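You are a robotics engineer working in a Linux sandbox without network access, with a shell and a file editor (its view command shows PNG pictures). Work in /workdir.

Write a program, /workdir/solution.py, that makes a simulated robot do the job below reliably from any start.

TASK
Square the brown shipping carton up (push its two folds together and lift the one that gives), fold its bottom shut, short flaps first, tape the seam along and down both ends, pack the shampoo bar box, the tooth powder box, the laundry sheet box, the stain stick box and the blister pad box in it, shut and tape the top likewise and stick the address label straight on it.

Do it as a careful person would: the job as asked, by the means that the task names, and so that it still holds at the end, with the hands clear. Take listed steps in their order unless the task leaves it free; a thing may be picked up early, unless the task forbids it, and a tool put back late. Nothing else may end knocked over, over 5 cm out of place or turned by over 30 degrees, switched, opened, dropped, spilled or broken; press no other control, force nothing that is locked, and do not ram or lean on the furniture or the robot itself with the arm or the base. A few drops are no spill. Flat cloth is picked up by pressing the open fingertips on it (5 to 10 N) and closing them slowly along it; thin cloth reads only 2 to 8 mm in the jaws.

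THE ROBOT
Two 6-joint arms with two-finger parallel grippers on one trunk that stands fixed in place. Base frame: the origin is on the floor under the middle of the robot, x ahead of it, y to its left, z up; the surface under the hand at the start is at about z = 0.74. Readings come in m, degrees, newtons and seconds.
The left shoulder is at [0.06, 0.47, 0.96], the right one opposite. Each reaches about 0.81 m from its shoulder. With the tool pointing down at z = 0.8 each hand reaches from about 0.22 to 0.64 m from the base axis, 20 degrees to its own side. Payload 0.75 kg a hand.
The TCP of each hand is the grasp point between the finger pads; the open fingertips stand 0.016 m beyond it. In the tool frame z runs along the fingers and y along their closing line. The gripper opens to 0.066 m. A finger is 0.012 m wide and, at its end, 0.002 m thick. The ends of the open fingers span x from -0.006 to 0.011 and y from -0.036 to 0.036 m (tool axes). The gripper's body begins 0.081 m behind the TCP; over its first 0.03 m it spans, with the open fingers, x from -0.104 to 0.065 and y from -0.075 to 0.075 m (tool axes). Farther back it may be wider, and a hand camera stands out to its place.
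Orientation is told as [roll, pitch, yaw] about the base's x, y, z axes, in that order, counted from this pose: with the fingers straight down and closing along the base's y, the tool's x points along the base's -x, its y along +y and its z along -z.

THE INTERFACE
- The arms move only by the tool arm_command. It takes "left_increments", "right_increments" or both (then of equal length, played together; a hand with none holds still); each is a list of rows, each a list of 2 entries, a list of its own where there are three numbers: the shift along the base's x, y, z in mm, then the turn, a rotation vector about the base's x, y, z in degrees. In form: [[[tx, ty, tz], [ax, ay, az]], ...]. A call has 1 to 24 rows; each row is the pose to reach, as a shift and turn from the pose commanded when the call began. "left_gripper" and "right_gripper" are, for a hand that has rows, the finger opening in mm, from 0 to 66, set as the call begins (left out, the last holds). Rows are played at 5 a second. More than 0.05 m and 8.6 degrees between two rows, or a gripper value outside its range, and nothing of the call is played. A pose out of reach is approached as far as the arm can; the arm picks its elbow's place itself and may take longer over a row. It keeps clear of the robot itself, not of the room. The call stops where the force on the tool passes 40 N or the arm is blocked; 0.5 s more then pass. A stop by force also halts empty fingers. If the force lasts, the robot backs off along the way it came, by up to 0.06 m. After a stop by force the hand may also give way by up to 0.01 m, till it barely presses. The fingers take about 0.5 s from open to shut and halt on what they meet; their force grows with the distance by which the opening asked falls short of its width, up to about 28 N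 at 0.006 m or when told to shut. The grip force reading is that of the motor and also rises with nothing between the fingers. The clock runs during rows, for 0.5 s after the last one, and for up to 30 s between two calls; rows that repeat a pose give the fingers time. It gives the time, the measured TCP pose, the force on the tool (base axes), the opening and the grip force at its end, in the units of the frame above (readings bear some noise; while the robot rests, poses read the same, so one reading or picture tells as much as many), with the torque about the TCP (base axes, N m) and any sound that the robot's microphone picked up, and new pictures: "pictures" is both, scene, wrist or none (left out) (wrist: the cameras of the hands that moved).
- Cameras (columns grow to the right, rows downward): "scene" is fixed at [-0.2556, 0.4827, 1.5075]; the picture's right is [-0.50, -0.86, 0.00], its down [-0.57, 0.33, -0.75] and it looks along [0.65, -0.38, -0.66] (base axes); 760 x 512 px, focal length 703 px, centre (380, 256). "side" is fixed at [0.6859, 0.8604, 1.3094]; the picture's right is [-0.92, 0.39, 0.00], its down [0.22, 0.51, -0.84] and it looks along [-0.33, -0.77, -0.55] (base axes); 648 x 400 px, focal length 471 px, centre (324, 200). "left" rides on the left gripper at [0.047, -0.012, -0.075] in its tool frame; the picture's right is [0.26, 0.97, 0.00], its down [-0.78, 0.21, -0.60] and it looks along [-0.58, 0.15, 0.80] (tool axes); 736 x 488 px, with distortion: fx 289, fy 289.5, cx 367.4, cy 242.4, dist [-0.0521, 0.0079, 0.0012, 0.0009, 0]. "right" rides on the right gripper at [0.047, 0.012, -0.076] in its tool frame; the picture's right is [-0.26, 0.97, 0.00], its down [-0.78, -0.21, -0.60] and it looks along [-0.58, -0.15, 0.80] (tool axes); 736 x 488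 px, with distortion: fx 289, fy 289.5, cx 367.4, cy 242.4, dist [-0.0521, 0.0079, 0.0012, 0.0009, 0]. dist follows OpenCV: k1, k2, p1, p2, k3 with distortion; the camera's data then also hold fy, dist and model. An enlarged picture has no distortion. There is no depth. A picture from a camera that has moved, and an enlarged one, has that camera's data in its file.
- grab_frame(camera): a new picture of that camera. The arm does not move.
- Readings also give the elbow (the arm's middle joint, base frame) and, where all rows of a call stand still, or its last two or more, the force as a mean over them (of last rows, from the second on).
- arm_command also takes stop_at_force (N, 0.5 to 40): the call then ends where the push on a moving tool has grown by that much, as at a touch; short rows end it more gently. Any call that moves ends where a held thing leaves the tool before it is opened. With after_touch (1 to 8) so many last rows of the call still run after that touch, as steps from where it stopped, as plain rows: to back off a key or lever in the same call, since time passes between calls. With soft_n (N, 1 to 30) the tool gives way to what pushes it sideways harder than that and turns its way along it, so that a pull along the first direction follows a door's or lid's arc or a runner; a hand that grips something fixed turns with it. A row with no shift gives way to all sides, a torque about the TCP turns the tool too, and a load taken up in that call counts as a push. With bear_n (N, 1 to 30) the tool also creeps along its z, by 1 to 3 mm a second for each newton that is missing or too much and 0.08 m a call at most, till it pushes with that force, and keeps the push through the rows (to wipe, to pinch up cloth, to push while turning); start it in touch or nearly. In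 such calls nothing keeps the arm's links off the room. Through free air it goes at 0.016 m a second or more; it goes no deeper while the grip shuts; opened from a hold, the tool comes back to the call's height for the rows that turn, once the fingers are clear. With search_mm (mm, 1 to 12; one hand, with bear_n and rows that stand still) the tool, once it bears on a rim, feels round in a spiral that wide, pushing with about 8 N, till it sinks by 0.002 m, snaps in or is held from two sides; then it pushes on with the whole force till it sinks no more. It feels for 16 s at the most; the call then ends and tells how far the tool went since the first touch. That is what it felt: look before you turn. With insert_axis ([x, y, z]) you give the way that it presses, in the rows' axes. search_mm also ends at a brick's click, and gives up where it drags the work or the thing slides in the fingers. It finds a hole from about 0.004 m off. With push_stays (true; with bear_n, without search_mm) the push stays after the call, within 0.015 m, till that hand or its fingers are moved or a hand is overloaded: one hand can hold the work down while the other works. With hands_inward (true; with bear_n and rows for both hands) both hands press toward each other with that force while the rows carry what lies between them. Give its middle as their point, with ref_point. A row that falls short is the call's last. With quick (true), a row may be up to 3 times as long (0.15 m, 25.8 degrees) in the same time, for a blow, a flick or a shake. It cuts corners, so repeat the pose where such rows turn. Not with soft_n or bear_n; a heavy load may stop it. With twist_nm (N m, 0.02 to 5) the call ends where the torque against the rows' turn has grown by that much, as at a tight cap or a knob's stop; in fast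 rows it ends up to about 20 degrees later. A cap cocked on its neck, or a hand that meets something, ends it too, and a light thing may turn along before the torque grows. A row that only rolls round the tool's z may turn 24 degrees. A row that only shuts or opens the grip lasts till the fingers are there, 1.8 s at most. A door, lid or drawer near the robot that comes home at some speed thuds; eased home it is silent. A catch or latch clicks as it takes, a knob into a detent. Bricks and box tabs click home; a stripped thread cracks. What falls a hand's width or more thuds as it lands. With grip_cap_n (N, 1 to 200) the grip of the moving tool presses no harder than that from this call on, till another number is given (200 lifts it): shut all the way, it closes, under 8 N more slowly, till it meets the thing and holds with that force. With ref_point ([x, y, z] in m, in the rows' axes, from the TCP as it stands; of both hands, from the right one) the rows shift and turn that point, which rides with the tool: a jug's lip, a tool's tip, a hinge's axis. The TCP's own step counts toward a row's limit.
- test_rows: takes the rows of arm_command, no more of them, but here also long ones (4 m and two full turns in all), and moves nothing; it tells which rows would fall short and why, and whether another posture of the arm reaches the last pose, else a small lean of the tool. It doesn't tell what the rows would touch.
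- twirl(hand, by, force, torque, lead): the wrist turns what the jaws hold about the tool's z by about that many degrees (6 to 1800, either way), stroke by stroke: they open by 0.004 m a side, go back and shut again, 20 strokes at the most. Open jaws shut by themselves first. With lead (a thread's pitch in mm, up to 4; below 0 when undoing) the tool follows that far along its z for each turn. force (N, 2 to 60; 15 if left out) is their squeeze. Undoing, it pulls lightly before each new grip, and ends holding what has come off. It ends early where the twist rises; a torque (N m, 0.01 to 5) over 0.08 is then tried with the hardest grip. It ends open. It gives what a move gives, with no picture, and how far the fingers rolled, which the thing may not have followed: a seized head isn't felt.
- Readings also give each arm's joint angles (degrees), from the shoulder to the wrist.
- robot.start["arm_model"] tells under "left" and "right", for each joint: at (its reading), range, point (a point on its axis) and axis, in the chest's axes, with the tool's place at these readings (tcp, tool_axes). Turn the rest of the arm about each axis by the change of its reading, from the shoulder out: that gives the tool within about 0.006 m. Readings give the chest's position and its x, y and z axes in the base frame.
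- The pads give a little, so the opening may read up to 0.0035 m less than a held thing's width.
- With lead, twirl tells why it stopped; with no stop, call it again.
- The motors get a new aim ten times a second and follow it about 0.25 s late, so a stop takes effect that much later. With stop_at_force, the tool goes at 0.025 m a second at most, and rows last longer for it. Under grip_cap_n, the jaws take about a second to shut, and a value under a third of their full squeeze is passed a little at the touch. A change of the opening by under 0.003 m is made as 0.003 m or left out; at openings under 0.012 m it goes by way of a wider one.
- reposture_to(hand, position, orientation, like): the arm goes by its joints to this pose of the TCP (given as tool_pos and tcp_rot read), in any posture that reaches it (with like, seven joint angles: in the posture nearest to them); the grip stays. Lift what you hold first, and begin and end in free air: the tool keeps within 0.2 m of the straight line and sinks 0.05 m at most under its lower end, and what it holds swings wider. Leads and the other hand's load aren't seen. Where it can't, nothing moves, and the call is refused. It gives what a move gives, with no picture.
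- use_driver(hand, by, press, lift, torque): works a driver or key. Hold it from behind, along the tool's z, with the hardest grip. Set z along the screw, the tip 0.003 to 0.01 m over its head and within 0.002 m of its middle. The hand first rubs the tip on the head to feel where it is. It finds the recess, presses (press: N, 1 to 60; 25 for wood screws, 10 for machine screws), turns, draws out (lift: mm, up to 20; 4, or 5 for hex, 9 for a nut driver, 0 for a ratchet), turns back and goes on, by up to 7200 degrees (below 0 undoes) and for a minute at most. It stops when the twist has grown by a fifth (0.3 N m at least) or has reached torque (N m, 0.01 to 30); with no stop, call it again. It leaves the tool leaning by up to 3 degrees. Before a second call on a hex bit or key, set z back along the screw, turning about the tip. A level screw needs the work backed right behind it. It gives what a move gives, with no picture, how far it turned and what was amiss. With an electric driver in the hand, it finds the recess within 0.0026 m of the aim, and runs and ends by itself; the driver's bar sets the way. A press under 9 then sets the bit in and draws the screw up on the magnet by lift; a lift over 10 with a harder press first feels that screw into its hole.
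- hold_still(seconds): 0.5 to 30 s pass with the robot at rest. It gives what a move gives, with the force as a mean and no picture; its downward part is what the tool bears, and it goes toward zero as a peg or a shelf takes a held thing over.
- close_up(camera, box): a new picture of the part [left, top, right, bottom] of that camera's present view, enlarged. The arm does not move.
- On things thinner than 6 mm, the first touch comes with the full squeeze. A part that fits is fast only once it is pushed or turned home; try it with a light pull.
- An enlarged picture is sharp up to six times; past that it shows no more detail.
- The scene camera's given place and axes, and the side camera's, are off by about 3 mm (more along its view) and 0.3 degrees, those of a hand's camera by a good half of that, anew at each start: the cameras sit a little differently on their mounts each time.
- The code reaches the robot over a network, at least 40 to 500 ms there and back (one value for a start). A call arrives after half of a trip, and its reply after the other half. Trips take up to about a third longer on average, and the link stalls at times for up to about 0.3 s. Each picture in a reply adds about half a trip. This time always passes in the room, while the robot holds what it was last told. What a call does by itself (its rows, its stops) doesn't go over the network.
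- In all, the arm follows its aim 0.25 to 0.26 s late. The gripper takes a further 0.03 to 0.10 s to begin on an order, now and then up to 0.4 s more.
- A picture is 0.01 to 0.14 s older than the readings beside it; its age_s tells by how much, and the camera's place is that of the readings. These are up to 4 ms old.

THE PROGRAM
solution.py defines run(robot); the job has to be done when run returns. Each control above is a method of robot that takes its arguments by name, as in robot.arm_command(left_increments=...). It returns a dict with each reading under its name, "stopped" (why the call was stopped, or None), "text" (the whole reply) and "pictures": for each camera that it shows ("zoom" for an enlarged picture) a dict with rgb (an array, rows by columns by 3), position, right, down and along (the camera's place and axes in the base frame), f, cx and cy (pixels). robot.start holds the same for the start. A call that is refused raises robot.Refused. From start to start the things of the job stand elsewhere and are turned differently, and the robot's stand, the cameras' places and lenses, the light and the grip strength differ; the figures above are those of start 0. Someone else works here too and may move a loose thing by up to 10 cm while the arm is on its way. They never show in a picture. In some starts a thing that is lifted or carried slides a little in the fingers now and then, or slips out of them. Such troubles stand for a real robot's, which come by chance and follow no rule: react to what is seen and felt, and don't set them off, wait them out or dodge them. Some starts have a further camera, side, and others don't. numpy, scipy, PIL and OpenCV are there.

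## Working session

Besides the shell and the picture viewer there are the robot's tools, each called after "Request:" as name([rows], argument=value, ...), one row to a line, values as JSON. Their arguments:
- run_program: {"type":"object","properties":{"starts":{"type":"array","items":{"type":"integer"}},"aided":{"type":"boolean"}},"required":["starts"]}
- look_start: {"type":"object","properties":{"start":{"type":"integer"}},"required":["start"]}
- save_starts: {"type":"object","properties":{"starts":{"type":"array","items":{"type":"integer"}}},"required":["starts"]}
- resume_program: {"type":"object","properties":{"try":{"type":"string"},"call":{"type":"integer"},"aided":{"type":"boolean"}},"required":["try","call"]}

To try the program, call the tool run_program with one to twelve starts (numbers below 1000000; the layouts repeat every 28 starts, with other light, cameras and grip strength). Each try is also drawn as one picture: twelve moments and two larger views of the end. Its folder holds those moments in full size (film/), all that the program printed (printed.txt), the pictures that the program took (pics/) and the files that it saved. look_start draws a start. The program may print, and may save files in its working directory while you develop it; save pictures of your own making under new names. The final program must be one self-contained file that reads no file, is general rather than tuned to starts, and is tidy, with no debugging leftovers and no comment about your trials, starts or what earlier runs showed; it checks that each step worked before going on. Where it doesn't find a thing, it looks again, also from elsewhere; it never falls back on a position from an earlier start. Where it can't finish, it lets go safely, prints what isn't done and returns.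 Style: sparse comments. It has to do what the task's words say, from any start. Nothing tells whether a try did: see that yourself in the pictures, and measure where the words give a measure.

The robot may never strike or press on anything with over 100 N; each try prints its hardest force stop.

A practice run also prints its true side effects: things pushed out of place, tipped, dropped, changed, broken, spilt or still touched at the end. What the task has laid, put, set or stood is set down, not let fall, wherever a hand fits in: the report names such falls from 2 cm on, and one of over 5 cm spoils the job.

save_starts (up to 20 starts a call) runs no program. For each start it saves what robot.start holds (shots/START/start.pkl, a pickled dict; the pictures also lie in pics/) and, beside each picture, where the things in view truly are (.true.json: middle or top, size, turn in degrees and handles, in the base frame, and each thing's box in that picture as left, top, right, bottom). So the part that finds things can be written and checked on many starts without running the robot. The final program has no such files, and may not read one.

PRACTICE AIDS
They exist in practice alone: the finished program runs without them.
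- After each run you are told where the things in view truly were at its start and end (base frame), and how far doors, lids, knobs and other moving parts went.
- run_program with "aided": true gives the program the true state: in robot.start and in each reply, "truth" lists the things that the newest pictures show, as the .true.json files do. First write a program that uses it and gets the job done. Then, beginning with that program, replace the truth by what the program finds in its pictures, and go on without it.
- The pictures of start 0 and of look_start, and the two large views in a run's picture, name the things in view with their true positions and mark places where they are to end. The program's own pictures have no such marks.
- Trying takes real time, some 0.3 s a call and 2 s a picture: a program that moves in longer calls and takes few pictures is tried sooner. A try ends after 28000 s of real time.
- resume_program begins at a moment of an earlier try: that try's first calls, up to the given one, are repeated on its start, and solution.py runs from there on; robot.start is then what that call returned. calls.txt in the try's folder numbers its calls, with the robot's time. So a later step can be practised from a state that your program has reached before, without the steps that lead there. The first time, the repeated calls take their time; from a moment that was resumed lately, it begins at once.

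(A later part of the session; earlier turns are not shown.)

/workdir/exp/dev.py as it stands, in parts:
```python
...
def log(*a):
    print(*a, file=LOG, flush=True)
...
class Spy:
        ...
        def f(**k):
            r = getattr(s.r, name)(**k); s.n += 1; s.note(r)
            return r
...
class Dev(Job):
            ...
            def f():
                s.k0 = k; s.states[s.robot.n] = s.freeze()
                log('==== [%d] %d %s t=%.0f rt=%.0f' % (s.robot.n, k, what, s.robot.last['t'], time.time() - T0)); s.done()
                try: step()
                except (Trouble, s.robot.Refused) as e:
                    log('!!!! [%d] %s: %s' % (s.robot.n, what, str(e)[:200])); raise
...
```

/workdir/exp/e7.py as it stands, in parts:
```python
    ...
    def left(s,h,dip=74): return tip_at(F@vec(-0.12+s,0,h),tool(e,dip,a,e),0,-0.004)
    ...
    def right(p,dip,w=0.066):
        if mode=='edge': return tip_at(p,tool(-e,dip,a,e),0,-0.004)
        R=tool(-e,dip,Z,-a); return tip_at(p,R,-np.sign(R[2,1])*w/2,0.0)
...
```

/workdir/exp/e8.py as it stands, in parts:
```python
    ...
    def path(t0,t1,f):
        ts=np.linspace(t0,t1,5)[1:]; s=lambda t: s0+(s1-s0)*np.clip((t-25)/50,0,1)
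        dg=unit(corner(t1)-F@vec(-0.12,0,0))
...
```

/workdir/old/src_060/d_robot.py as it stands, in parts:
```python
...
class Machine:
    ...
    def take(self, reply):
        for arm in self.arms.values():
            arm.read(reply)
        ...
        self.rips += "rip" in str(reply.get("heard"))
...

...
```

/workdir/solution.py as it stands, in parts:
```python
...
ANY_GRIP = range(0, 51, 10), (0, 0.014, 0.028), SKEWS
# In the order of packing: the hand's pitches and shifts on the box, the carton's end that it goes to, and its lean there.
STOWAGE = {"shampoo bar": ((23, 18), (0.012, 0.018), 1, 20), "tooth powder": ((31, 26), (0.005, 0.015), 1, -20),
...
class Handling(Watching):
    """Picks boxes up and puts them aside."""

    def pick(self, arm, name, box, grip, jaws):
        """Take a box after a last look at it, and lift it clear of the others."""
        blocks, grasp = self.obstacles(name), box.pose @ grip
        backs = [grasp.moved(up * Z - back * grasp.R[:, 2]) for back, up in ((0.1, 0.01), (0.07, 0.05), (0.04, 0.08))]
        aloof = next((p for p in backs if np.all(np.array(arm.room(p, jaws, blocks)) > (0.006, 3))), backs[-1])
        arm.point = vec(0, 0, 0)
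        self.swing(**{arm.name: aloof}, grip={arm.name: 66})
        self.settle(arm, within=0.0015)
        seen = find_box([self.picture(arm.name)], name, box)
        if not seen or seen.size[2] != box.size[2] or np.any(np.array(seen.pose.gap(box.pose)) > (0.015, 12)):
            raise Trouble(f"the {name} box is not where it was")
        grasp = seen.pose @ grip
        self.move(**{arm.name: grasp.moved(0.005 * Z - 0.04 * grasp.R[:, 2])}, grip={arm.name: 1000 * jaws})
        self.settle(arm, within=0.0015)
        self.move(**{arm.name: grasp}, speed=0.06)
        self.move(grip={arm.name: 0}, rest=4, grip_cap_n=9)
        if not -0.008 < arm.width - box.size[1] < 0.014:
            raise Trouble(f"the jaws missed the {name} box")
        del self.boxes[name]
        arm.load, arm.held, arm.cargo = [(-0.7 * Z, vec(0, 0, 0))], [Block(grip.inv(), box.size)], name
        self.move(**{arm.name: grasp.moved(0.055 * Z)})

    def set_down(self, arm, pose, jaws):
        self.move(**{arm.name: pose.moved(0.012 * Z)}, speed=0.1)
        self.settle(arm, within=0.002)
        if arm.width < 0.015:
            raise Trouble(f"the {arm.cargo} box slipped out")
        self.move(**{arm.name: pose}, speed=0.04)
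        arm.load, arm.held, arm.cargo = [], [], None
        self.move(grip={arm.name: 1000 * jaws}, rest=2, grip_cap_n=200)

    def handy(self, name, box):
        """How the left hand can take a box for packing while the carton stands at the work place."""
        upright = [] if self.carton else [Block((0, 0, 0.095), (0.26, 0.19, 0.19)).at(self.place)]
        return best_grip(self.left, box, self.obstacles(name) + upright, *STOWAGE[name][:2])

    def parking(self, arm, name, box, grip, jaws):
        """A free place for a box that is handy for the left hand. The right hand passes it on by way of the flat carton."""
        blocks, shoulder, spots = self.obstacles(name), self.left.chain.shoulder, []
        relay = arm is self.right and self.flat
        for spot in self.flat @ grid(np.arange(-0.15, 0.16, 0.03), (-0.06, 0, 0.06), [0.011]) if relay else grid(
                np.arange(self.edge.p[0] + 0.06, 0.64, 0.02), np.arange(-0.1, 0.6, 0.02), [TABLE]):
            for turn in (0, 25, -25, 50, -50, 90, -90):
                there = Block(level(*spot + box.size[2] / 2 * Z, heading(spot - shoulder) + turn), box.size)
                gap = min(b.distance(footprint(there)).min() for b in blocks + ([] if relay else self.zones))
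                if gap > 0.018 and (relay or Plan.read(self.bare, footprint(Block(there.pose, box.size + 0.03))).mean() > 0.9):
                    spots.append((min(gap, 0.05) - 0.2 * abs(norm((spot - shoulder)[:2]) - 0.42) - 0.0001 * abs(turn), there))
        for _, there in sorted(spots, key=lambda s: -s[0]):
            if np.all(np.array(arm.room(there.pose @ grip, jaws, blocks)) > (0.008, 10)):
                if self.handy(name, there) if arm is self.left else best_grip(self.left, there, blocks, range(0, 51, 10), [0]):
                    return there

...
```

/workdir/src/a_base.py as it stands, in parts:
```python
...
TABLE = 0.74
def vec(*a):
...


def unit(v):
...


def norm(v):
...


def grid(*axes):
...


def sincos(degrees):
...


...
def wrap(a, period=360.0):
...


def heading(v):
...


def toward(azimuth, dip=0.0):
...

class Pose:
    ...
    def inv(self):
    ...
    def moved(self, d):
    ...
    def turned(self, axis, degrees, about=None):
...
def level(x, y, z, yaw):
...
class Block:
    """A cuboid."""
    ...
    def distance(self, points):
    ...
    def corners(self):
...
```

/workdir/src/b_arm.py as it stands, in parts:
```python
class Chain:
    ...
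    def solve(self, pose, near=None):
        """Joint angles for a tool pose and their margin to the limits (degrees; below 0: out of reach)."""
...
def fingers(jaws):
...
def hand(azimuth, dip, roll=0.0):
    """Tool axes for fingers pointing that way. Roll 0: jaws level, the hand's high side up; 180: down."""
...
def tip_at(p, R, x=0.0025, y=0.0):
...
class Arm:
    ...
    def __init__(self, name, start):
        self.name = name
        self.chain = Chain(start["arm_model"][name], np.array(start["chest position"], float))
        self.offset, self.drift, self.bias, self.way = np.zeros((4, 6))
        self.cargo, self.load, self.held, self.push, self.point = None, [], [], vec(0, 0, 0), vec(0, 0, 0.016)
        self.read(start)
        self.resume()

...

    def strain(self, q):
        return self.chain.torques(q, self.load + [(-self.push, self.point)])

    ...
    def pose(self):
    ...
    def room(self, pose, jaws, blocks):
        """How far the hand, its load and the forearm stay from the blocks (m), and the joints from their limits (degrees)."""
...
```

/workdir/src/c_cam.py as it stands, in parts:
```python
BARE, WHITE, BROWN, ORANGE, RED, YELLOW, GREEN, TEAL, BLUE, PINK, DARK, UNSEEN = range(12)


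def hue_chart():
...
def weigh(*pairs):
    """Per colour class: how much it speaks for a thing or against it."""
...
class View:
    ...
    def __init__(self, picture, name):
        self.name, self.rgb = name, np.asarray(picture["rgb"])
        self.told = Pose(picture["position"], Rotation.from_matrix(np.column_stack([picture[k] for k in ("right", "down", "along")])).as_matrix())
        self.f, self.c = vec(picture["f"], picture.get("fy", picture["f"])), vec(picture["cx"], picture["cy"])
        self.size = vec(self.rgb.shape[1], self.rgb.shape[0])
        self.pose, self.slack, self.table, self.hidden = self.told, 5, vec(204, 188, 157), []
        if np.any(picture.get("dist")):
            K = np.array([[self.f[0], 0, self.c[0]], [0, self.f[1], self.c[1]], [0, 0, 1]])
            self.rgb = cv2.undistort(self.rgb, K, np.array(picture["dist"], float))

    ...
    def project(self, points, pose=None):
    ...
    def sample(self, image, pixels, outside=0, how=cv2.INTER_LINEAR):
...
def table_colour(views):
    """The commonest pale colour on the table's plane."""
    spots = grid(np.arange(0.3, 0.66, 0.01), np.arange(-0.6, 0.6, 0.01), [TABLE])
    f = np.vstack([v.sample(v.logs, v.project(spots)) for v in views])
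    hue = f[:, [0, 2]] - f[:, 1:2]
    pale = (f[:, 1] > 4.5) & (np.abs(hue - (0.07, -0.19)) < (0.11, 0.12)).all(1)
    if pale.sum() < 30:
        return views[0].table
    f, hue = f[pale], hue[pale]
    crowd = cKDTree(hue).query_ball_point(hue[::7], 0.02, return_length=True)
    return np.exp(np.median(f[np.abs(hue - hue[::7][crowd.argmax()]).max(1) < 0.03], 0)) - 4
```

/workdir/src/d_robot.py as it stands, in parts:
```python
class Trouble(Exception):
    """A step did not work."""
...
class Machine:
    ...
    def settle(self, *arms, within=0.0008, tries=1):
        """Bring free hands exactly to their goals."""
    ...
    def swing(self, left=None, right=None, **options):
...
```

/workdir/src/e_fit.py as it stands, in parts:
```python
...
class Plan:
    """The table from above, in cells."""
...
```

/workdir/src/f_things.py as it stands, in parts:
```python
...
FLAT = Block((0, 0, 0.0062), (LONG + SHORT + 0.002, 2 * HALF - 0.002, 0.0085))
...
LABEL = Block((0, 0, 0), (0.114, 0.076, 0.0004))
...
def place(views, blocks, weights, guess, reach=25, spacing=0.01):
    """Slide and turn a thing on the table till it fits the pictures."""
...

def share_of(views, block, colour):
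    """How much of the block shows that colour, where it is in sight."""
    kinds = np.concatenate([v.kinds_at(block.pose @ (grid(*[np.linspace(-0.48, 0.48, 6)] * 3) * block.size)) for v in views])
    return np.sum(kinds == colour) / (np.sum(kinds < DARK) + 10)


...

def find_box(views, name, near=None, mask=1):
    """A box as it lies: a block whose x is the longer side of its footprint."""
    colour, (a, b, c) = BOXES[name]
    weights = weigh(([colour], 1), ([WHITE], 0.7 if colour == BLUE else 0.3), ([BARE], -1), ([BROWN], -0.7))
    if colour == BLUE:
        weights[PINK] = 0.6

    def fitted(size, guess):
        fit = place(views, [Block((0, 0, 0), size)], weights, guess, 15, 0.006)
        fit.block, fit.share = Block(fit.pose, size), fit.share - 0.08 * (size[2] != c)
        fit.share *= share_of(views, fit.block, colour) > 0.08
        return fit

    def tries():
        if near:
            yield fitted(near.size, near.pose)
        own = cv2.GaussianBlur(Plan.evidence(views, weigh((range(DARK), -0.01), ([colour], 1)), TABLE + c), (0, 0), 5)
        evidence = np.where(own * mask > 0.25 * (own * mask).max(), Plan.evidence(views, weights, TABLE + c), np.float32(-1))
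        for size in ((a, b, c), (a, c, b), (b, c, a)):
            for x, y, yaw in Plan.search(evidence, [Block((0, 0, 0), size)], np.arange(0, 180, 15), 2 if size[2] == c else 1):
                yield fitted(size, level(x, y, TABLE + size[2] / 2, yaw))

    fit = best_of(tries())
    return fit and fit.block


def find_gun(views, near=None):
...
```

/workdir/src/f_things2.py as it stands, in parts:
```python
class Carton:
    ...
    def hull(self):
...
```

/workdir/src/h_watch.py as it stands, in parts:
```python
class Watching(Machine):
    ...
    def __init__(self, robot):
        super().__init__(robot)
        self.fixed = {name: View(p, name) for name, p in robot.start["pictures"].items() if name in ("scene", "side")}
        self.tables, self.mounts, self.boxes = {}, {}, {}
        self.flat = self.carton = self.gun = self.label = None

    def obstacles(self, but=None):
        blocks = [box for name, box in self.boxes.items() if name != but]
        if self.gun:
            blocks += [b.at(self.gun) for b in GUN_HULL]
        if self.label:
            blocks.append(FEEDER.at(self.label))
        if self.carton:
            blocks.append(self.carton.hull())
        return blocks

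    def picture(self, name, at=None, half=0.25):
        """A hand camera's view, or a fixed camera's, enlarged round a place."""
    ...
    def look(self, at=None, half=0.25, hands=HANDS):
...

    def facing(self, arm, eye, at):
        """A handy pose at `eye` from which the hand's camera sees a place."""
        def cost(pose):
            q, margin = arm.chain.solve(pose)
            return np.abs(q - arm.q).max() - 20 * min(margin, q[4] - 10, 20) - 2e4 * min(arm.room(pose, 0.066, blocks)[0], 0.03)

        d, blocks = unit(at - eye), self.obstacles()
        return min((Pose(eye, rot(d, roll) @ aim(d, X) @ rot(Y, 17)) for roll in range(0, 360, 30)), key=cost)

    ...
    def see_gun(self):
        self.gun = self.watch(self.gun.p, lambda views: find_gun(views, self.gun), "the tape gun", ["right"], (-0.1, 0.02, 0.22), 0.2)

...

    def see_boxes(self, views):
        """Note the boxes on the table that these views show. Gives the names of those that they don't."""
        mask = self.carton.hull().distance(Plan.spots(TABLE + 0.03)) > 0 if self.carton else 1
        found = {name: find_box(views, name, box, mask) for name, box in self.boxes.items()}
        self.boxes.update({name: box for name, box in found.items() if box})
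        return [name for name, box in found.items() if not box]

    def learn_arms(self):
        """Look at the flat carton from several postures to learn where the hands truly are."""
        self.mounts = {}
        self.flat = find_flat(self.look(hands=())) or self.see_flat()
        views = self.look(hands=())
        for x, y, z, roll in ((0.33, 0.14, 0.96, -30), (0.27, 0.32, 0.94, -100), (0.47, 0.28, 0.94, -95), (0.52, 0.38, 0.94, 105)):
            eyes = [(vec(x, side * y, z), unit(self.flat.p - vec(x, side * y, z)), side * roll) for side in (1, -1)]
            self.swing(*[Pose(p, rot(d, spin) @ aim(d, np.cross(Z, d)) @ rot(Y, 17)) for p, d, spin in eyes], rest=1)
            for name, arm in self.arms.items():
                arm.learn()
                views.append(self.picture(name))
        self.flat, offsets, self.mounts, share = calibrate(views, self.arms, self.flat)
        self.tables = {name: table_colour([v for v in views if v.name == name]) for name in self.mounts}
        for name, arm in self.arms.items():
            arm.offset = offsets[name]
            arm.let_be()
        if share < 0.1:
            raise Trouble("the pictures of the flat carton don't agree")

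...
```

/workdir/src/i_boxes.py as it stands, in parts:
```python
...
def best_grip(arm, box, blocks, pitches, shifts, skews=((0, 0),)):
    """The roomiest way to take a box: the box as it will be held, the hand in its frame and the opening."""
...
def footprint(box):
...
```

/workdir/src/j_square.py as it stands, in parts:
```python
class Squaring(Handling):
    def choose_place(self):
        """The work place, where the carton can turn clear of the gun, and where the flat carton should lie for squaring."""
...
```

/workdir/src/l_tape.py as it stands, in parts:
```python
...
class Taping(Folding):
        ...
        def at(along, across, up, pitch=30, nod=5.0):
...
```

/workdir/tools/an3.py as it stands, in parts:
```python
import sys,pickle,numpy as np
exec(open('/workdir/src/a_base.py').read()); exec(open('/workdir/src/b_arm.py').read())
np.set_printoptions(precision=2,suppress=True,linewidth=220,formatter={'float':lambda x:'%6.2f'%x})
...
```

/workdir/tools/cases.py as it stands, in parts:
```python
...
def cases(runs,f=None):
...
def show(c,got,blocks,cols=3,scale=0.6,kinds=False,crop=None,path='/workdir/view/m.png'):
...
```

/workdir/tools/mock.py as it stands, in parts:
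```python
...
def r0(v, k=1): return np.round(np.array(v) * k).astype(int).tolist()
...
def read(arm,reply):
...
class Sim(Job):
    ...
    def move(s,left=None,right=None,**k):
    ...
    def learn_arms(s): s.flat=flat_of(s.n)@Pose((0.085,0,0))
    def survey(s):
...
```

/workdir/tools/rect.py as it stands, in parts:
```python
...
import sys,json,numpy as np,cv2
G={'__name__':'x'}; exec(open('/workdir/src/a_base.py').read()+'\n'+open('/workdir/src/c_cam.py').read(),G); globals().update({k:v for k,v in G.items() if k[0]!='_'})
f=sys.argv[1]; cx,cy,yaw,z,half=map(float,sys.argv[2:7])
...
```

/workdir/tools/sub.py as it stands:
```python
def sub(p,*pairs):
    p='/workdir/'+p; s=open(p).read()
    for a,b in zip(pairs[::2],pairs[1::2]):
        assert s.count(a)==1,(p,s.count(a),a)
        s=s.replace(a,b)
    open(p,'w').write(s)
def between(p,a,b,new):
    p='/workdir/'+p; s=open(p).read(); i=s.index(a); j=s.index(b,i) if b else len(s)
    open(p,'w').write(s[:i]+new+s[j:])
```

```bash
cd /workdir; cat > /tmp/aw.py <<'E'
exec(open('/workdir/tools/mock.py').read().split("if __name__")[0])
for n in range(28):
    job=Sim(n); job.events=[]; job.check=lambda *a:None; job.learn_arms(); job.survey(); job.choose_place()
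    for k,b in job.boxes.items():
        out=[]
        plain=best_grip(job.left,b,[],range(0,61,10),(0,0.014,0.028))
        if plain: continue
        for arm in job.arms.values():
            d=(b.pose.p-arm.chain.shoulder)[:2]
            ys=[y for y in (0,12,24,36) if best_grip(arm,b,[],range(0,61,10),(0,0.014,0.028),[(y,0),(-y,0)])]
            rs=[r for r in (0,8,12,16,22,28) if best_grip(arm,b,[],range(0,61,10),(0,0.014,0.028),[(y,s*r) for y in (0,12,-12) for s in (1,-1)])]
            out.append('r%d sk%d yaw%s roll%s'%(1000*norm(d),wrap(b.pose.yaw-heading(d),180),ys[:1],rs[:1]))
        w=unit((job.left.chain.shoulder-b.pose.p)*(1,1,0))
        free=next((d for d in range(0,160,10) if min(o.distance(footprint(b)+w*d/1000).min() for o in job.obstacles(k))<0.004),160)
        print(n,k[:5],r0(b.pose.p[:2],1000),'L',out[0],'| R',out[1],'| free',free,'flatgap %d'%(1000*FLAT.at(job.flat).distance(footprint(b)).min()))
E
python /tmp/aw.py
```

```text
3 blist [678, 176] L r684 sk82 yaw[] roll[] | R r894 sk10 yaw[] roll[] | free 160 flatgap 47
5 stain [636, 83] L r693 sk64 yaw[36] roll[16] | R r798 sk-12 yaw[] roll[] | free 100 flatgap 87
8 stain [631, 135] L r662 sk63 yaw[24] roll[8] | R r831 sk-13 yaw[] roll[] | free 160 flatgap 1
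12 laund [710, 352] L r660 sk-59 yaw[] roll[8] | R r1047 sk58 yaw[] roll[] | free 70 flatgap 129
12 stain [655, 180] L r661 sk74 yaw[36] roll[12] | R r881 sk1 yaw[] roll[] | free 160 flatgap 10
13 blist [658, -157] L r866 sk-59 yaw[] roll[] | R r674 sk46 yaw[0] roll[0] | free 160 flatgap 32
14 laund [600, 73] L r670 sk-79 yaw[] roll[] | R r765 sk18 yaw[] roll[] | free 160 flatgap 49
15 stain [647, 147] L r669 sk-61 yaw[24] roll[8] | R r851 sk43 yaw[] roll[] | free 160 flatgap 56
17 blist [564, 72] L r642 sk-83 yaw[] roll[12] | R r740 sk10 yaw[0] roll[0] | free 160 flatgap 93
19 laund [705, 459] L r645 sk-78 yaw[] roll[12] | R r1130 sk45 yaw[] roll[] | free 80 flatgap 102
19 stain [706, 176] L r710 sk69 yaw[] roll[] | R r913 sk0 yaw[] roll[] | free 160 flatgap 24
20 stain [683, 212] L r674 sk-61 yaw[24] roll[8] | R r923 sk48 yaw[] roll[] | free 160 flatgap 87
21 blist [696, 264] L r668 sk85 yaw[] roll[] | R r971 sk18 yaw[] roll[] | free 160 flatgap 95
24 blist [603, -60] L r758 sk30 yaw[] roll[] | R r680 sk-51 yaw[12] roll[0] | free 160 flatgap 19
25 stain [621, 54] L r698 sk-56 yaw[24] roll[12] | R r767 sk43 yaw[] roll[] | free 160 flatgap 12
```

```bash
cd /workdir; awk '/^====/{on=($3==2)} on' runs/062_start3/log.txt | sed -e 's/ r=\[[^]]*\]//g' -e 's/# f=.*//' | sed -n 28,44p | cut -c1-200; cat > /tmp/reach.py <<'E'
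exec(open('/workdir/tools/mock.py').read().split("if __name__")[0])
job=Sim(0); a=job.left
for z in (0.752,0.76,0.77):
  print(z,[(dip,max([r for r in range(600,800,4) if a.chain.solve(tip_at(vec(0.06+r/1000,0.47,z),hand(0,dip)))[1]>3],default=0)) for dip in range(30,91,10)])
print(a.chain.range)
E
python /tmp/reach.py
```

```text
[52] nudge:11  | l [649 219 761] d=[2.3 -1.8 -0.4] F=[-8 0 4] w=0.0 q=[21 52 79 32 6 -40] 
[53] nudge:12  | l [705 181 764] d=[0.3 0.3 2.6] F=[-14 6 3] w=0.0 q=[22 64 52 6 21 -12] 
[54] nudge:13  | l [631 217 849] d=[2.3 -0.5 2.8] F=[12 -5 -4] w=65.5 q=[22 39 85 12 12 -18] 
[57] find_boxes:4  | l [331 329 1040] d=[0.9 -0.5 0.3] F=[6 -4 3] w=65.5 q=[26 -10 105 1 87 21] 
  see tooth powder [527, 405, 758]/34 err [5.3, -2.1, 0.0]/-0.2  0.1s
  see laundry sheet [354, 420, 755]/-60 err [4.3, -0.1, 0.0]/-0.2  0.0s
  see blister pad [696, 128, 753]/22 err [2.1, -4.3, 0.0]/-2.2  0.1s
  see shampoo bar [472, 522, 757]/7 err [4.1, -1.5, 0.0]/-0.7  0.0s
  see stain stick [456, 302, 756]/-26 err [3.5, 0.9, 0.0]/0.7  0.2s
[59] nudge:10  | l [698 179 852] d=[2.1 -0.7 0.0] F=[-11 5 2] w=0.0 q=[22 54 55 9 28 -17] 
[60] nudge:11  | l [697 180 764] d=[1.0 0.2 2.5] F=[-12 4 5] w=0.0 q=[22 63 55 13 19 -21] 
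[61] nudge:12  | l [710 148 763] d=[-0.0 -0.0 -0.0] F=[-16 7 4] w=0.0 q=[25 70 40 5 26 -11] 
!!!! [61] make room: the arms were stopped: out of reach
[64] back_off:2  | l [709 147 761] d=[-0.7 -1.2 -1.5] F=[4 -1 2] w=0.0 q=[25 70 40 6 26 -12] | r [463 -424 1030] d=[0.4 -0.0 -0.1] F=[-2 -1 2] w=65.9 q=[8 9 84 -1 85 7] 
[65] back_off:3  | l [708 147 759] d=[-1.8 -1.7 -3.5] F=[-11 6 4] w=60.5 q=[25 70 40 6 26 -12] | r [463 -423 1028] d=[1.0 0.8 -2.2] F=[-6 -2 -3] w=60.1 q=[8 10 84 -1 85 7] 
[66] back_off:4  | l [675 164 888] d=[-3.5 -1.1 -9.9] F=[13 -5 -3] w=60.5 q=[25 48 60 5 30 -11] | r [460 -422 1177] d=[-2.3 2.0 -3.0] F=[-10 -1 -8] w=60.1 q=[8 17 45 -1 117 7] 
==== [66] 2 make room t=93 rt=287
0.752 [(30, 0), (40, 732), (50, 716), (60, 692), (70, 660), (80, 628), (90, 0)]
0.76 [(30, 0), (40, 736), (50, 720), (60, 692), (70, 664), (80, 628), (90, 0)]
0.77 [(30, 748), (40, 740), (50, 720), (60, 696), (70, 664), (80, 628), (90, 0)]
[[-175.  175.]
 [-104.   70.]
 [   2.  178.]
 [-175.  175.]
 [-105.  126.]
 [-175.  175.]]
```

```bash
cd /workdir; cp -r src old/src_062; cat > /tmp/ed1.py <<'E'
import sys; sys.path.insert(0,'/workdir/tools')
from sub import *
# ---- arm
sub('src/b_arm.py',
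'''        self.cargo, self.load, self.held, self.push, self.point = None, [], [], vec(0, 0, 0), vec(0, 0, 0.016)
        self.read(start)
''','''        self.push, self.point = vec(0, 0, 0), vec(0, 0, 0.016)
        self.empty()
        self.read(start)
''',
'''    def strain(self, q):''','''    def empty(self):
        self.cargo, self.load, self.held = None, [], []

    def strain(self, q):''')
# ---- cameras
sub('src/c_cam.py',
'''    pale = (f[:, 1] > 4.5)''','''    if np.median(f[:, 1]) > np.log(249):
        return 1.6 * TABLE_COLOUR
    pale = (f[:, 1] > 4.5)''',
'''self.told, 5, vec(204, 188, 157), []''','''self.told, 5, TABLE_COLOUR, []''',
'''DARK, UNSEEN = range(12)
''','''DARK, UNSEEN = range(12)
TABLE_COLOUR = vec(204, 188, 157)
''')
E
python /tmp/ed1.py; cat > /tmp/t.py <<'E'
__name__='x'
exec(open('/workdir/tools/cases.py').read())
for c in cases([(62,'3')],'find_label'):
    for v in c['views']():
        spots = grid(np.arange(0.3, 0.66, 0.01), np.arange(-0.6, 0.6, 0.01), [TABLE]); f=v.sample(v.logs,v.project(spots)); f=f[f[:,1]>0.1]
        print(v.name,r0(v.table),r0(np.exp(np.percentile(f[:,1],[25,50,75]))-4),r0(table_colour([v])))
    show(c,None,lambda p:[LABEL.at(p)],cols=4,scale=0.45,kinds=True); break
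E
python /tmp/t.py
```

```text
scene [205, 195, 164] [52, 145, 192] [202, 192, 161]
side [171, 164, 138] [86, 109, 161] [171, 164, 138]
left [215, 203, 167] [46, 199, 239] [243, 230, 190]
right [161, 157, 141] [58, 197, 252] [244, 230, 192]
left [215, 203, 167] [136, 203, 226] [233, 221, 183]
right [161, 157, 141] [162, 231, 255] [238, 224, 186]
```

View /workdir/view/m.png

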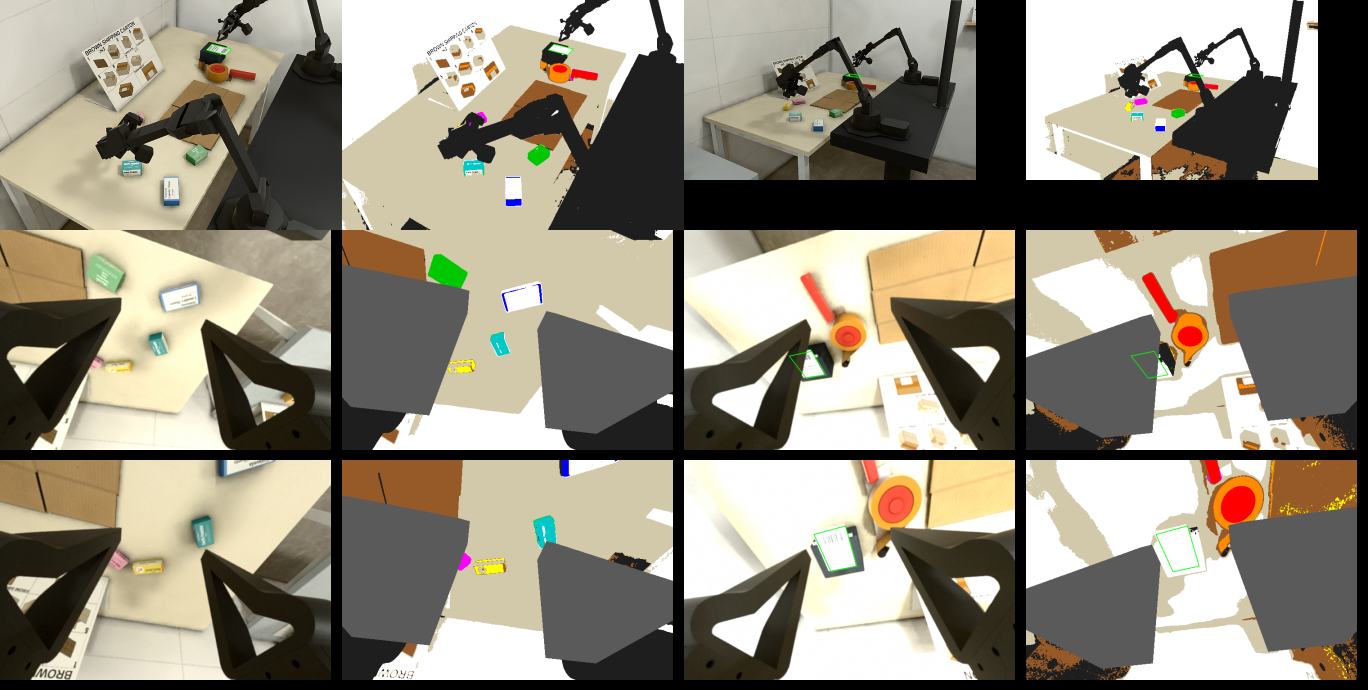

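```bash
cd /workdir; python - <<'E'
import sys; sys.path.insert(0,'/workdir/tools')
from sub import *
sub('src/c_cam.py','''    if np.median(f[:, 1]) > np.log(249):
        return 1.6 * TABLE_COLOUR
''','''    if np.sum(f[:, 1] > np.log(254)) > 0.1 * np.sum(f[:, 1] > 4.5):
        return 1.5 * TABLE_COLOUR
''')
E
cat > /tmp/t.py <<'E'
__name__='x'
exec(open('/workdir/tools/cases.py').read())
for c in cases([57,58,59,60,61,62],'calibrate'):
    vs=c['views'](); out=c['tag']
    for name in ('left','right','scene','side'):
        w=[v for v in vs if v.name==name]
        if not w: continue
        spots = grid(np.arange(0.3, 0.66, 0.01), np.arange(-0.6, 0.6, 0.01), [TABLE]); f=np.vstack([v.sample(v.logs,v.project(spots)) for v in w])
        out+=' | %.2f %s'%(np.sum(f[:,1]>np.log(254))/np.sum(f[:,1]>4.5),r0(table_colour(w)))
    print(out)
E
python /tmp/t.py 2>&1 | tail -30
```

```text
061/0#1 s0 | 0.00 [196, 171, 129] | 0.00 [201, 181, 144] | 0.00 [174, 155, 120] | 0.00 [194, 173, 134]
061/4#1 s0 | 0.06 [232, 197, 150] | 0.00 [191, 172, 140] | 0.00 [178, 162, 127] | 0.00 [193, 169, 131]
061/9#1 s0 | 0.00 [223, 206, 169] | 0.01 [233, 213, 175] | 0.00 [199, 183, 152] | 0.00 [189, 167, 135]
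062/1#1 s0 | 0.00 [225, 200, 159] | 0.00 [244, 220, 178] | 0.00 [201, 179, 142] | 0.00 [231, 212, 169]
062/19#1 s0 | 0.00 [184, 175, 152] | 0.00 [182, 172, 144] | 0.00 [173, 164, 137] | 0.00 [156, 151, 129]
062/2#1 s0 | 0.00 [191, 173, 141] | 0.00 [202, 184, 148] | 0.00 [177, 157, 124] | 0.00 [222, 194, 154]
062/22#1 s0 | 0.01 [193, 189, 164] | 0.00 [209, 206, 176] | 0.01 [215, 209, 181] | 0.00 [203, 192, 163]
062/3#1 s0 | 0.00 [215, 203, 167] | 0.46 [306, 282, 236] | 0.00 [205, 195, 164] | 0.00 [171, 164, 138]
062/5#1 s0 | 0.00 [197, 180, 145] | 0.00 [204, 192, 158] | 0.00 [175, 166, 137] | 0.00 [168, 159, 130]
```

```bash
cd /workdir; cat > src/i_boxes.py <<'E'
ANY_GRIP = range(0, 51, 10), (0, 0.014, 0.028)
# In the order of packing: the hand's pitches and shifts on the box, the carton's end that it goes to, and its lean there.
STOWAGE = {"shampoo bar": ((23, 18), (0.012, 0.018), 1, 20), "tooth powder": ((31, 26), (0.005, 0.015), 1, -20),
           "blister pad": ((-3, -8, 2), (-0.016, -0.023), -1, 20), "stain stick": ((0, -6, 4), (-0.018, -0.028), -1, -20),
           "laundry sheet": ((14, 8, 20, 28), (0, 0.012, -0.012), 0, 0)}


def box_grip(box, pitch, shift):
    """The hand in the box's frame, leaning toward its x."""
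    R, top = hand(0, 90 - pitch), box.size[2] / 2
    return Pose((-shift, 0, max(0.005 - top, top - 0.026) - (fingers(0.066) @ R.T)[:, 2].min()), R)


def jaws_for(box):
    return min(box.size[1] + 0.022, 0.066)


def best_grip(arm, box, blocks, pitches, shifts):
    """The roomiest way to take a box: the box as it will be held, and the hand in its frame."""
    best = -np.inf, None
    for pitch, shift in grid(pitches, shifts):
        grip, worth = box_grip(box, pitch, shift), -0.1 * abs(pitch - pitches[0]) - 100 * abs(shift - shifts[0])
        for held in (box.pose, box.pose.turned(Z, 180)) if worth + 10 > best[0] else ():
            gap, margin = arm.room(held @ grip, jaws_for(box), blocks)
            score = worth + min(1000 * gap - 2, margin - 3, 10)
            if gap > 0.002 and margin > 3 and score > best[0]:
                best = score, (Block(held, box.size), grip)
    return best[1]


def footprint(box):
    return box.pose @ (grid(np.linspace(-0.5, 0.5, 5), (-0.5, 0, 0.5), [-0.4]) * box.size)


class Handling(Watching):
    """Picks boxes up and puts them aside."""

    def sighted(self, arm, name, box):
        """The box as it shows from close by."""
        views = [self.picture(arm.name)]
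        seen = find_box(views, name, box) or find_box(views + self.look(box.pose.p, 0.15, ()), name, box)
        if not seen or seen.size[2] != box.size[2] or np.any(np.array(seen.pose.gap(box.pose)) > (0.015, 12)):
            raise Trouble(f"the {name} box is not where it was")
        return seen

    def still_there(self, arm, name, box):
        if share_of([self.picture(arm.name)], box, BARE, BROWN) > 0.45:
            raise Trouble(f"the {name} box has been moved")

    def pick(self, arm, name, box, grip):
        """Take a box after a last look at it, and lift it clear of the others."""
        blocks, grasp, jaws = self.obstacles(name), box.pose @ grip, jaws_for(box)
        backs = [grasp.moved(up * Z - back * grasp.R[:, 2]) for back, up in ((0.1, 0.01), (0.07, 0.05), (0.04, 0.08))]
        aloof = next((p for p in backs if np.all(np.array(arm.room(p, jaws, blocks)) > (0.006, 3))), backs[-1])
        arm.point = vec(0, 0, 0)
        self.swing(**{arm.name: aloof}, grip={arm.name: 66})
        self.settle(arm, within=0.0015)
        self.boxes[name] = box = self.sighted(arm, name, box)
        grasp = box.pose @ grip
        self.move(**{arm.name: grasp.moved(0.005 * Z - 0.04 * grasp.R[:, 2])}, grip={arm.name: 1000 * jaws}, rest=1)
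        self.settle(arm, within=0.0015)
        self.still_there(arm, name, box)
        self.move(**{arm.name: grasp}, speed=0.06)
        self.move(grip={arm.name: 0}, rest=4, grip_cap_n=9)
        if not -0.008 < arm.width - box.size[1] < 0.005:
            raise Trouble(f"the jaws missed the {name} box")
        arm.load, arm.held, arm.cargo = [(-0.7 * Z, vec(0, 0, 0))], [Block(grip.inv(), box.size)], name
        self.move(**{arm.name: grasp.moved(0.055 * Z)})

    def set_down(self, arm, pose, jaws):
        self.move(**{arm.name: pose.moved(0.012 * Z)}, speed=0.1)
        self.settle(arm, within=0.002)
        if arm.width < 0.015:
            raise Trouble(f"the {arm.cargo} box slipped out")
        self.move(**{arm.name: pose}, speed=0.04)
        arm.empty()
        self.move(grip={arm.name: 1000 * jaws}, rest=2, grip_cap_n=200)

    def put_down(self, arm, there):
        """Set the box in the hand down on the table."""
        name, goal = arm.cargo, there.pose @ arm.held[0].pose.inv()
        self.swing(**{arm.name: goal.moved(0.055 * Z)})
        self.set_down(arm, goal, jaws_for(there))
        self.boxes[name] = there
        self.move(**{arm.name: [goal.moved(-0.04 * goal.R[:, 2]), goal.moved(0.06 * Z - 0.08 * goal.R[:, 2])]})

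    def handy(self, name, box):
        """How the left hand can take a box for packing while the carton stands at the work place."""
        upright = [] if self.carton else [Block((0, 0, 0.095), (0.26, 0.19, 0.19)).at(self.place)]
        return best_grip(self.left, box, self.obstacles(name) + upright, *STOWAGE[name][:2])

    def parking(self, arm, name, box, grip):
        """A free place for a box that is handy for the left hand. The right hand passes it on by way of the flat carton."""
        blocks, shoulder, spots = self.obstacles(name), self.left.chain.shoulder, []
        relay = arm is self.right and self.flat
        for spot in self.flat @ grid(np.arange(-0.15, 0.16, 0.03), (-0.06, 0, 0.06), [0.011]) if relay else grid(
                np.arange(self.edge.p[0] + 0.06, 0.64, 0.02), np.arange(-0.1, 0.6, 0.02), [TABLE]):
            for turn in (0, 25, -25, 50, -50, 90, -90):
                there = Block(level(*spot + box.size[2] / 2 * Z, heading(spot - shoulder) + turn), box.size)
                gap = min(b.distance(footprint(there)).min() for b in blocks + ([] if relay else self.zones))
                if gap > 0.018 and (relay or Plan.read(self.bare, footprint(Block(there.pose, box.size + 0.03))).mean() > 0.9):
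                    spots.append((min(gap, 0.05) - 0.2 * abs(norm((spot - shoulder)[:2]) - 0.42) - 0.0001 * abs(turn), there))
        for _, there in sorted(spots, key=lambda s: -s[0]):
            if np.all(np.array(arm.room(there.pose @ grip, jaws_for(box), blocks)) > (0.008, 10)):
                if self.handy(name, there) if arm is self.left else best_grip(self.left, there, blocks, ANY_GRIP[0], [0]):
                    return there

    def pull_in(self, arm, name, far):
        """Press the farther finger's pad on a box that lies too far out, and draw it toward the shoulder."""
        box, blocks = self.boxes[name], self.obstacles(name)
        out = heading(box.pose.p - arm.chain.shoulder)
        way, options = toward(out), []
        for dip, side, near in grid((62, 56, 50, 44), (1, -1), (0, 0.005, 0.01)):
            jaws = min((box.size[2] - 0.006) / sincos(dip)[1], 0.066)
            pose = tip_at(box.pose.p + box.size[2] / 2 * Z - near * way, hand(out, dip, 90 * side), y=side * jaws / 2)
            gap, margin = np.min([arm.room(pose.moved(d), jaws, blocks) for d in (-0.005 * Z, -far * way)], 0)
            clear = box.distance(pose @ fingers(jaws)[:12] * 1 if False else pose @ (fingers(jaws)[fingers(jaws)[:, 1] * side < 0])).min()
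            options.append((min(1000 * gap, margin, 1000 * clear, 4) - 100 * near + 0.01 * dip, pose, jaws, side))
        _, pose, jaws, side = max(options, key=lambda option: option[0])
        arm.point = vec(0.0025, side * jaws / 2, 0.016)
        self.swing(**{arm.name: pose.moved(0.02 * Z - 0.08 * pose.R[:, 2])}, grip={arm.name: 66})
        self.settle(arm, within=0.0015)
        seen = self.sighted(arm, name, box)
        pose = pose.moved(seen.pose.p - box.pose.p)
        self.move(**{arm.name: pose.moved(0.012 * Z - 0.005 * way)}, grip={arm.name: 1000 * jaws}, speed=0.1)
        self.settle(arm, within=0.0015)
        self.still_there(arm, name, seen)
        self.move(**{arm.name: pose}, push={arm.name: -4 * Z}, speed=0.03)
        self.move(**{arm.name: pose.moved(-far * way)}, speed=0.05, may_stop=True)
        self.move(**{arm.name: arm.goal.moved(0.08 * Z - 0.02 * way)}, push={arm.name: 0})
        self.boxes[name] = Block(box.pose.moved(-far * way), box.size)

    def put_aside(self, names):
        """Move the first of these boxes that can be taken to a better place, or else make the first one easier to take."""
        for arm, name in [(arm, name) for arm in self.arms.values() for name in names]:
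            way = best_grip(arm, self.boxes[name], self.obstacles(name), *ANY_GRIP)
            there = way and self.parking(arm, name, *way)
            if there:
                self.pick(arm, name, *way)
                self.put_down(arm, there)
                break
        else:
            box = self.boxes[names[0]]
            arm = min(self.arms.values(), key=lambda arm: norm(box.pose.p - arm.chain.shoulder))
            out = (box.pose.p - arm.chain.shoulder) * (1, 1, 0)
            far = max(norm(out) - 0.59, 0)
            lane = Block(level(*box.pose.p - (far + 0.02) / 2 * unit(out), heading(out)), (far + 0.08, box.size[0] + 0.02, 0.1))
            others = [name for name, other in self.boxes.items() if name not in names and lane.distance(footprint(other)).min() < 0.05 * (not far)]
            if others:
                self.zones.append(lane)
                return self.put_aside(others + names)
            if not far:
                raise Trouble(f"the {names[0]} box can't be taken")
            self.pull_in(arm, names[0], max(far, 0.04))
        if arm is self.right:
            self.swing(right=Pose((0.35, -0.35, 1.03), hand(0, 90)))

    def find_boxes(self):
        """Look for the boxes that are still on the table. Gives the names of those that don't show."""
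        views = self.past_carton(self.look(hands=()))
        for x, y in ((0.33, 0.33), (0.48, 0.24), (0.46, 0.48), (0.42, 0.1)):
            self.swing(Pose((x, y, 1.04), hand(0, 90)), grip={"left": 66}, rest=1)
            views += self.past_carton([self.picture("left")])
            found = {name: find_box(views, name, box) for name, box in self.boxes.items()}
            self.boxes.update({name: box for name, box in found.items() if box})
            if all(found.values()):
                break
        return [name for name, box in found.items() if not box]
E
python - <<'E'
import sys; sys.path.insert(0,'/workdir/tools')
from sub import *
sub('src/i_boxes.py','''box.distance(pose @ fingers(jaws)[:12] * 1 if False else pose @ (fingers(jaws)[fingers(jaws)[:, 1] * side < 0])).min()''',
'''box.distance(pose @ (fingers(jaws)[:6] * (1, side, 1))).min()''')
sub('src/h_watch.py',
'''        blocks = [box for name, box in self.boxes.items() if name != but]
        if self.gun:
''','''        skip = but, self.left.cargo, self.right.cargo
        blocks = [box for name, box in self.boxes.items() if name not in skip]
        if self.gun and "gun" not in skip:
''',
'''    def facing(self''','''    def past_carton(self, views):
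        """The views, with the carton blanked out."""
        for view in views if self.carton else ():
            view.hidden.append(self.carton.hull().corners())
        return views

    def facing(self''',
'''lambda views: find_gun(views, self.gun)''','''lambda views: find_gun(self.past_carton(views), self.gun)''',
'''        self.tables, self.mounts, self.boxes = {}, {}, {}
''','''        self.tables, self.mounts, self.boxes, self.zones = {}, {}, {}, []
''')
between('src/h_watch.py','    def see_boxes','    def learn_arms','')
sub('src/f_things.py',
'''def share_of(views, block, colour):
    """How much of the block shows that colour, where it is in sight."""''','''def share_of(views, block, *colours):
    """How much of the block shows these colours, where it is in sight."""''',
'''np.sum(kinds == colour) /''','''np.isin(kinds, colours).sum() /''',
'''def find_box(views, name, near=None, mask=1):''','''def find_box(views, name, near=None):''',
'''        own = cv2.GaussianBlur(Plan.evidence(views, weigh((range(DARK), -0.01), ([colour], 1)), TABLE + c), (0, 0), 5)
        evidence = np.where(own * mask > 0.25 * (own * mask).max(), Plan.evidence(views, weights, TABLE + c), np.float32(-1))
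''','''        own = cv2.GaussianBlur(Plan.evidence(views, weigh((range(DARK), -0.01), ([colour], 1)), TABLE + c), (0, 0), 5)
        own = cv2.dilate(own, cv2.getStructuringElement(cv2.MORPH_ELLIPSE, (35, 35))) if colour == BLUE else own
        evidence = np.where(own > 0.25 * own.max(), Plan.evidence(views, weights, TABLE + c), np.float32(-1))
''')
E
python tools/cases.py find_box 61 62
```

```text
062/5#11 s2 blister pad 1 NONE
062/5#40 s14 tooth powder 1 [5, -5, 0]/1
find_box 86 median 2.7 p90 5.4 13s
```

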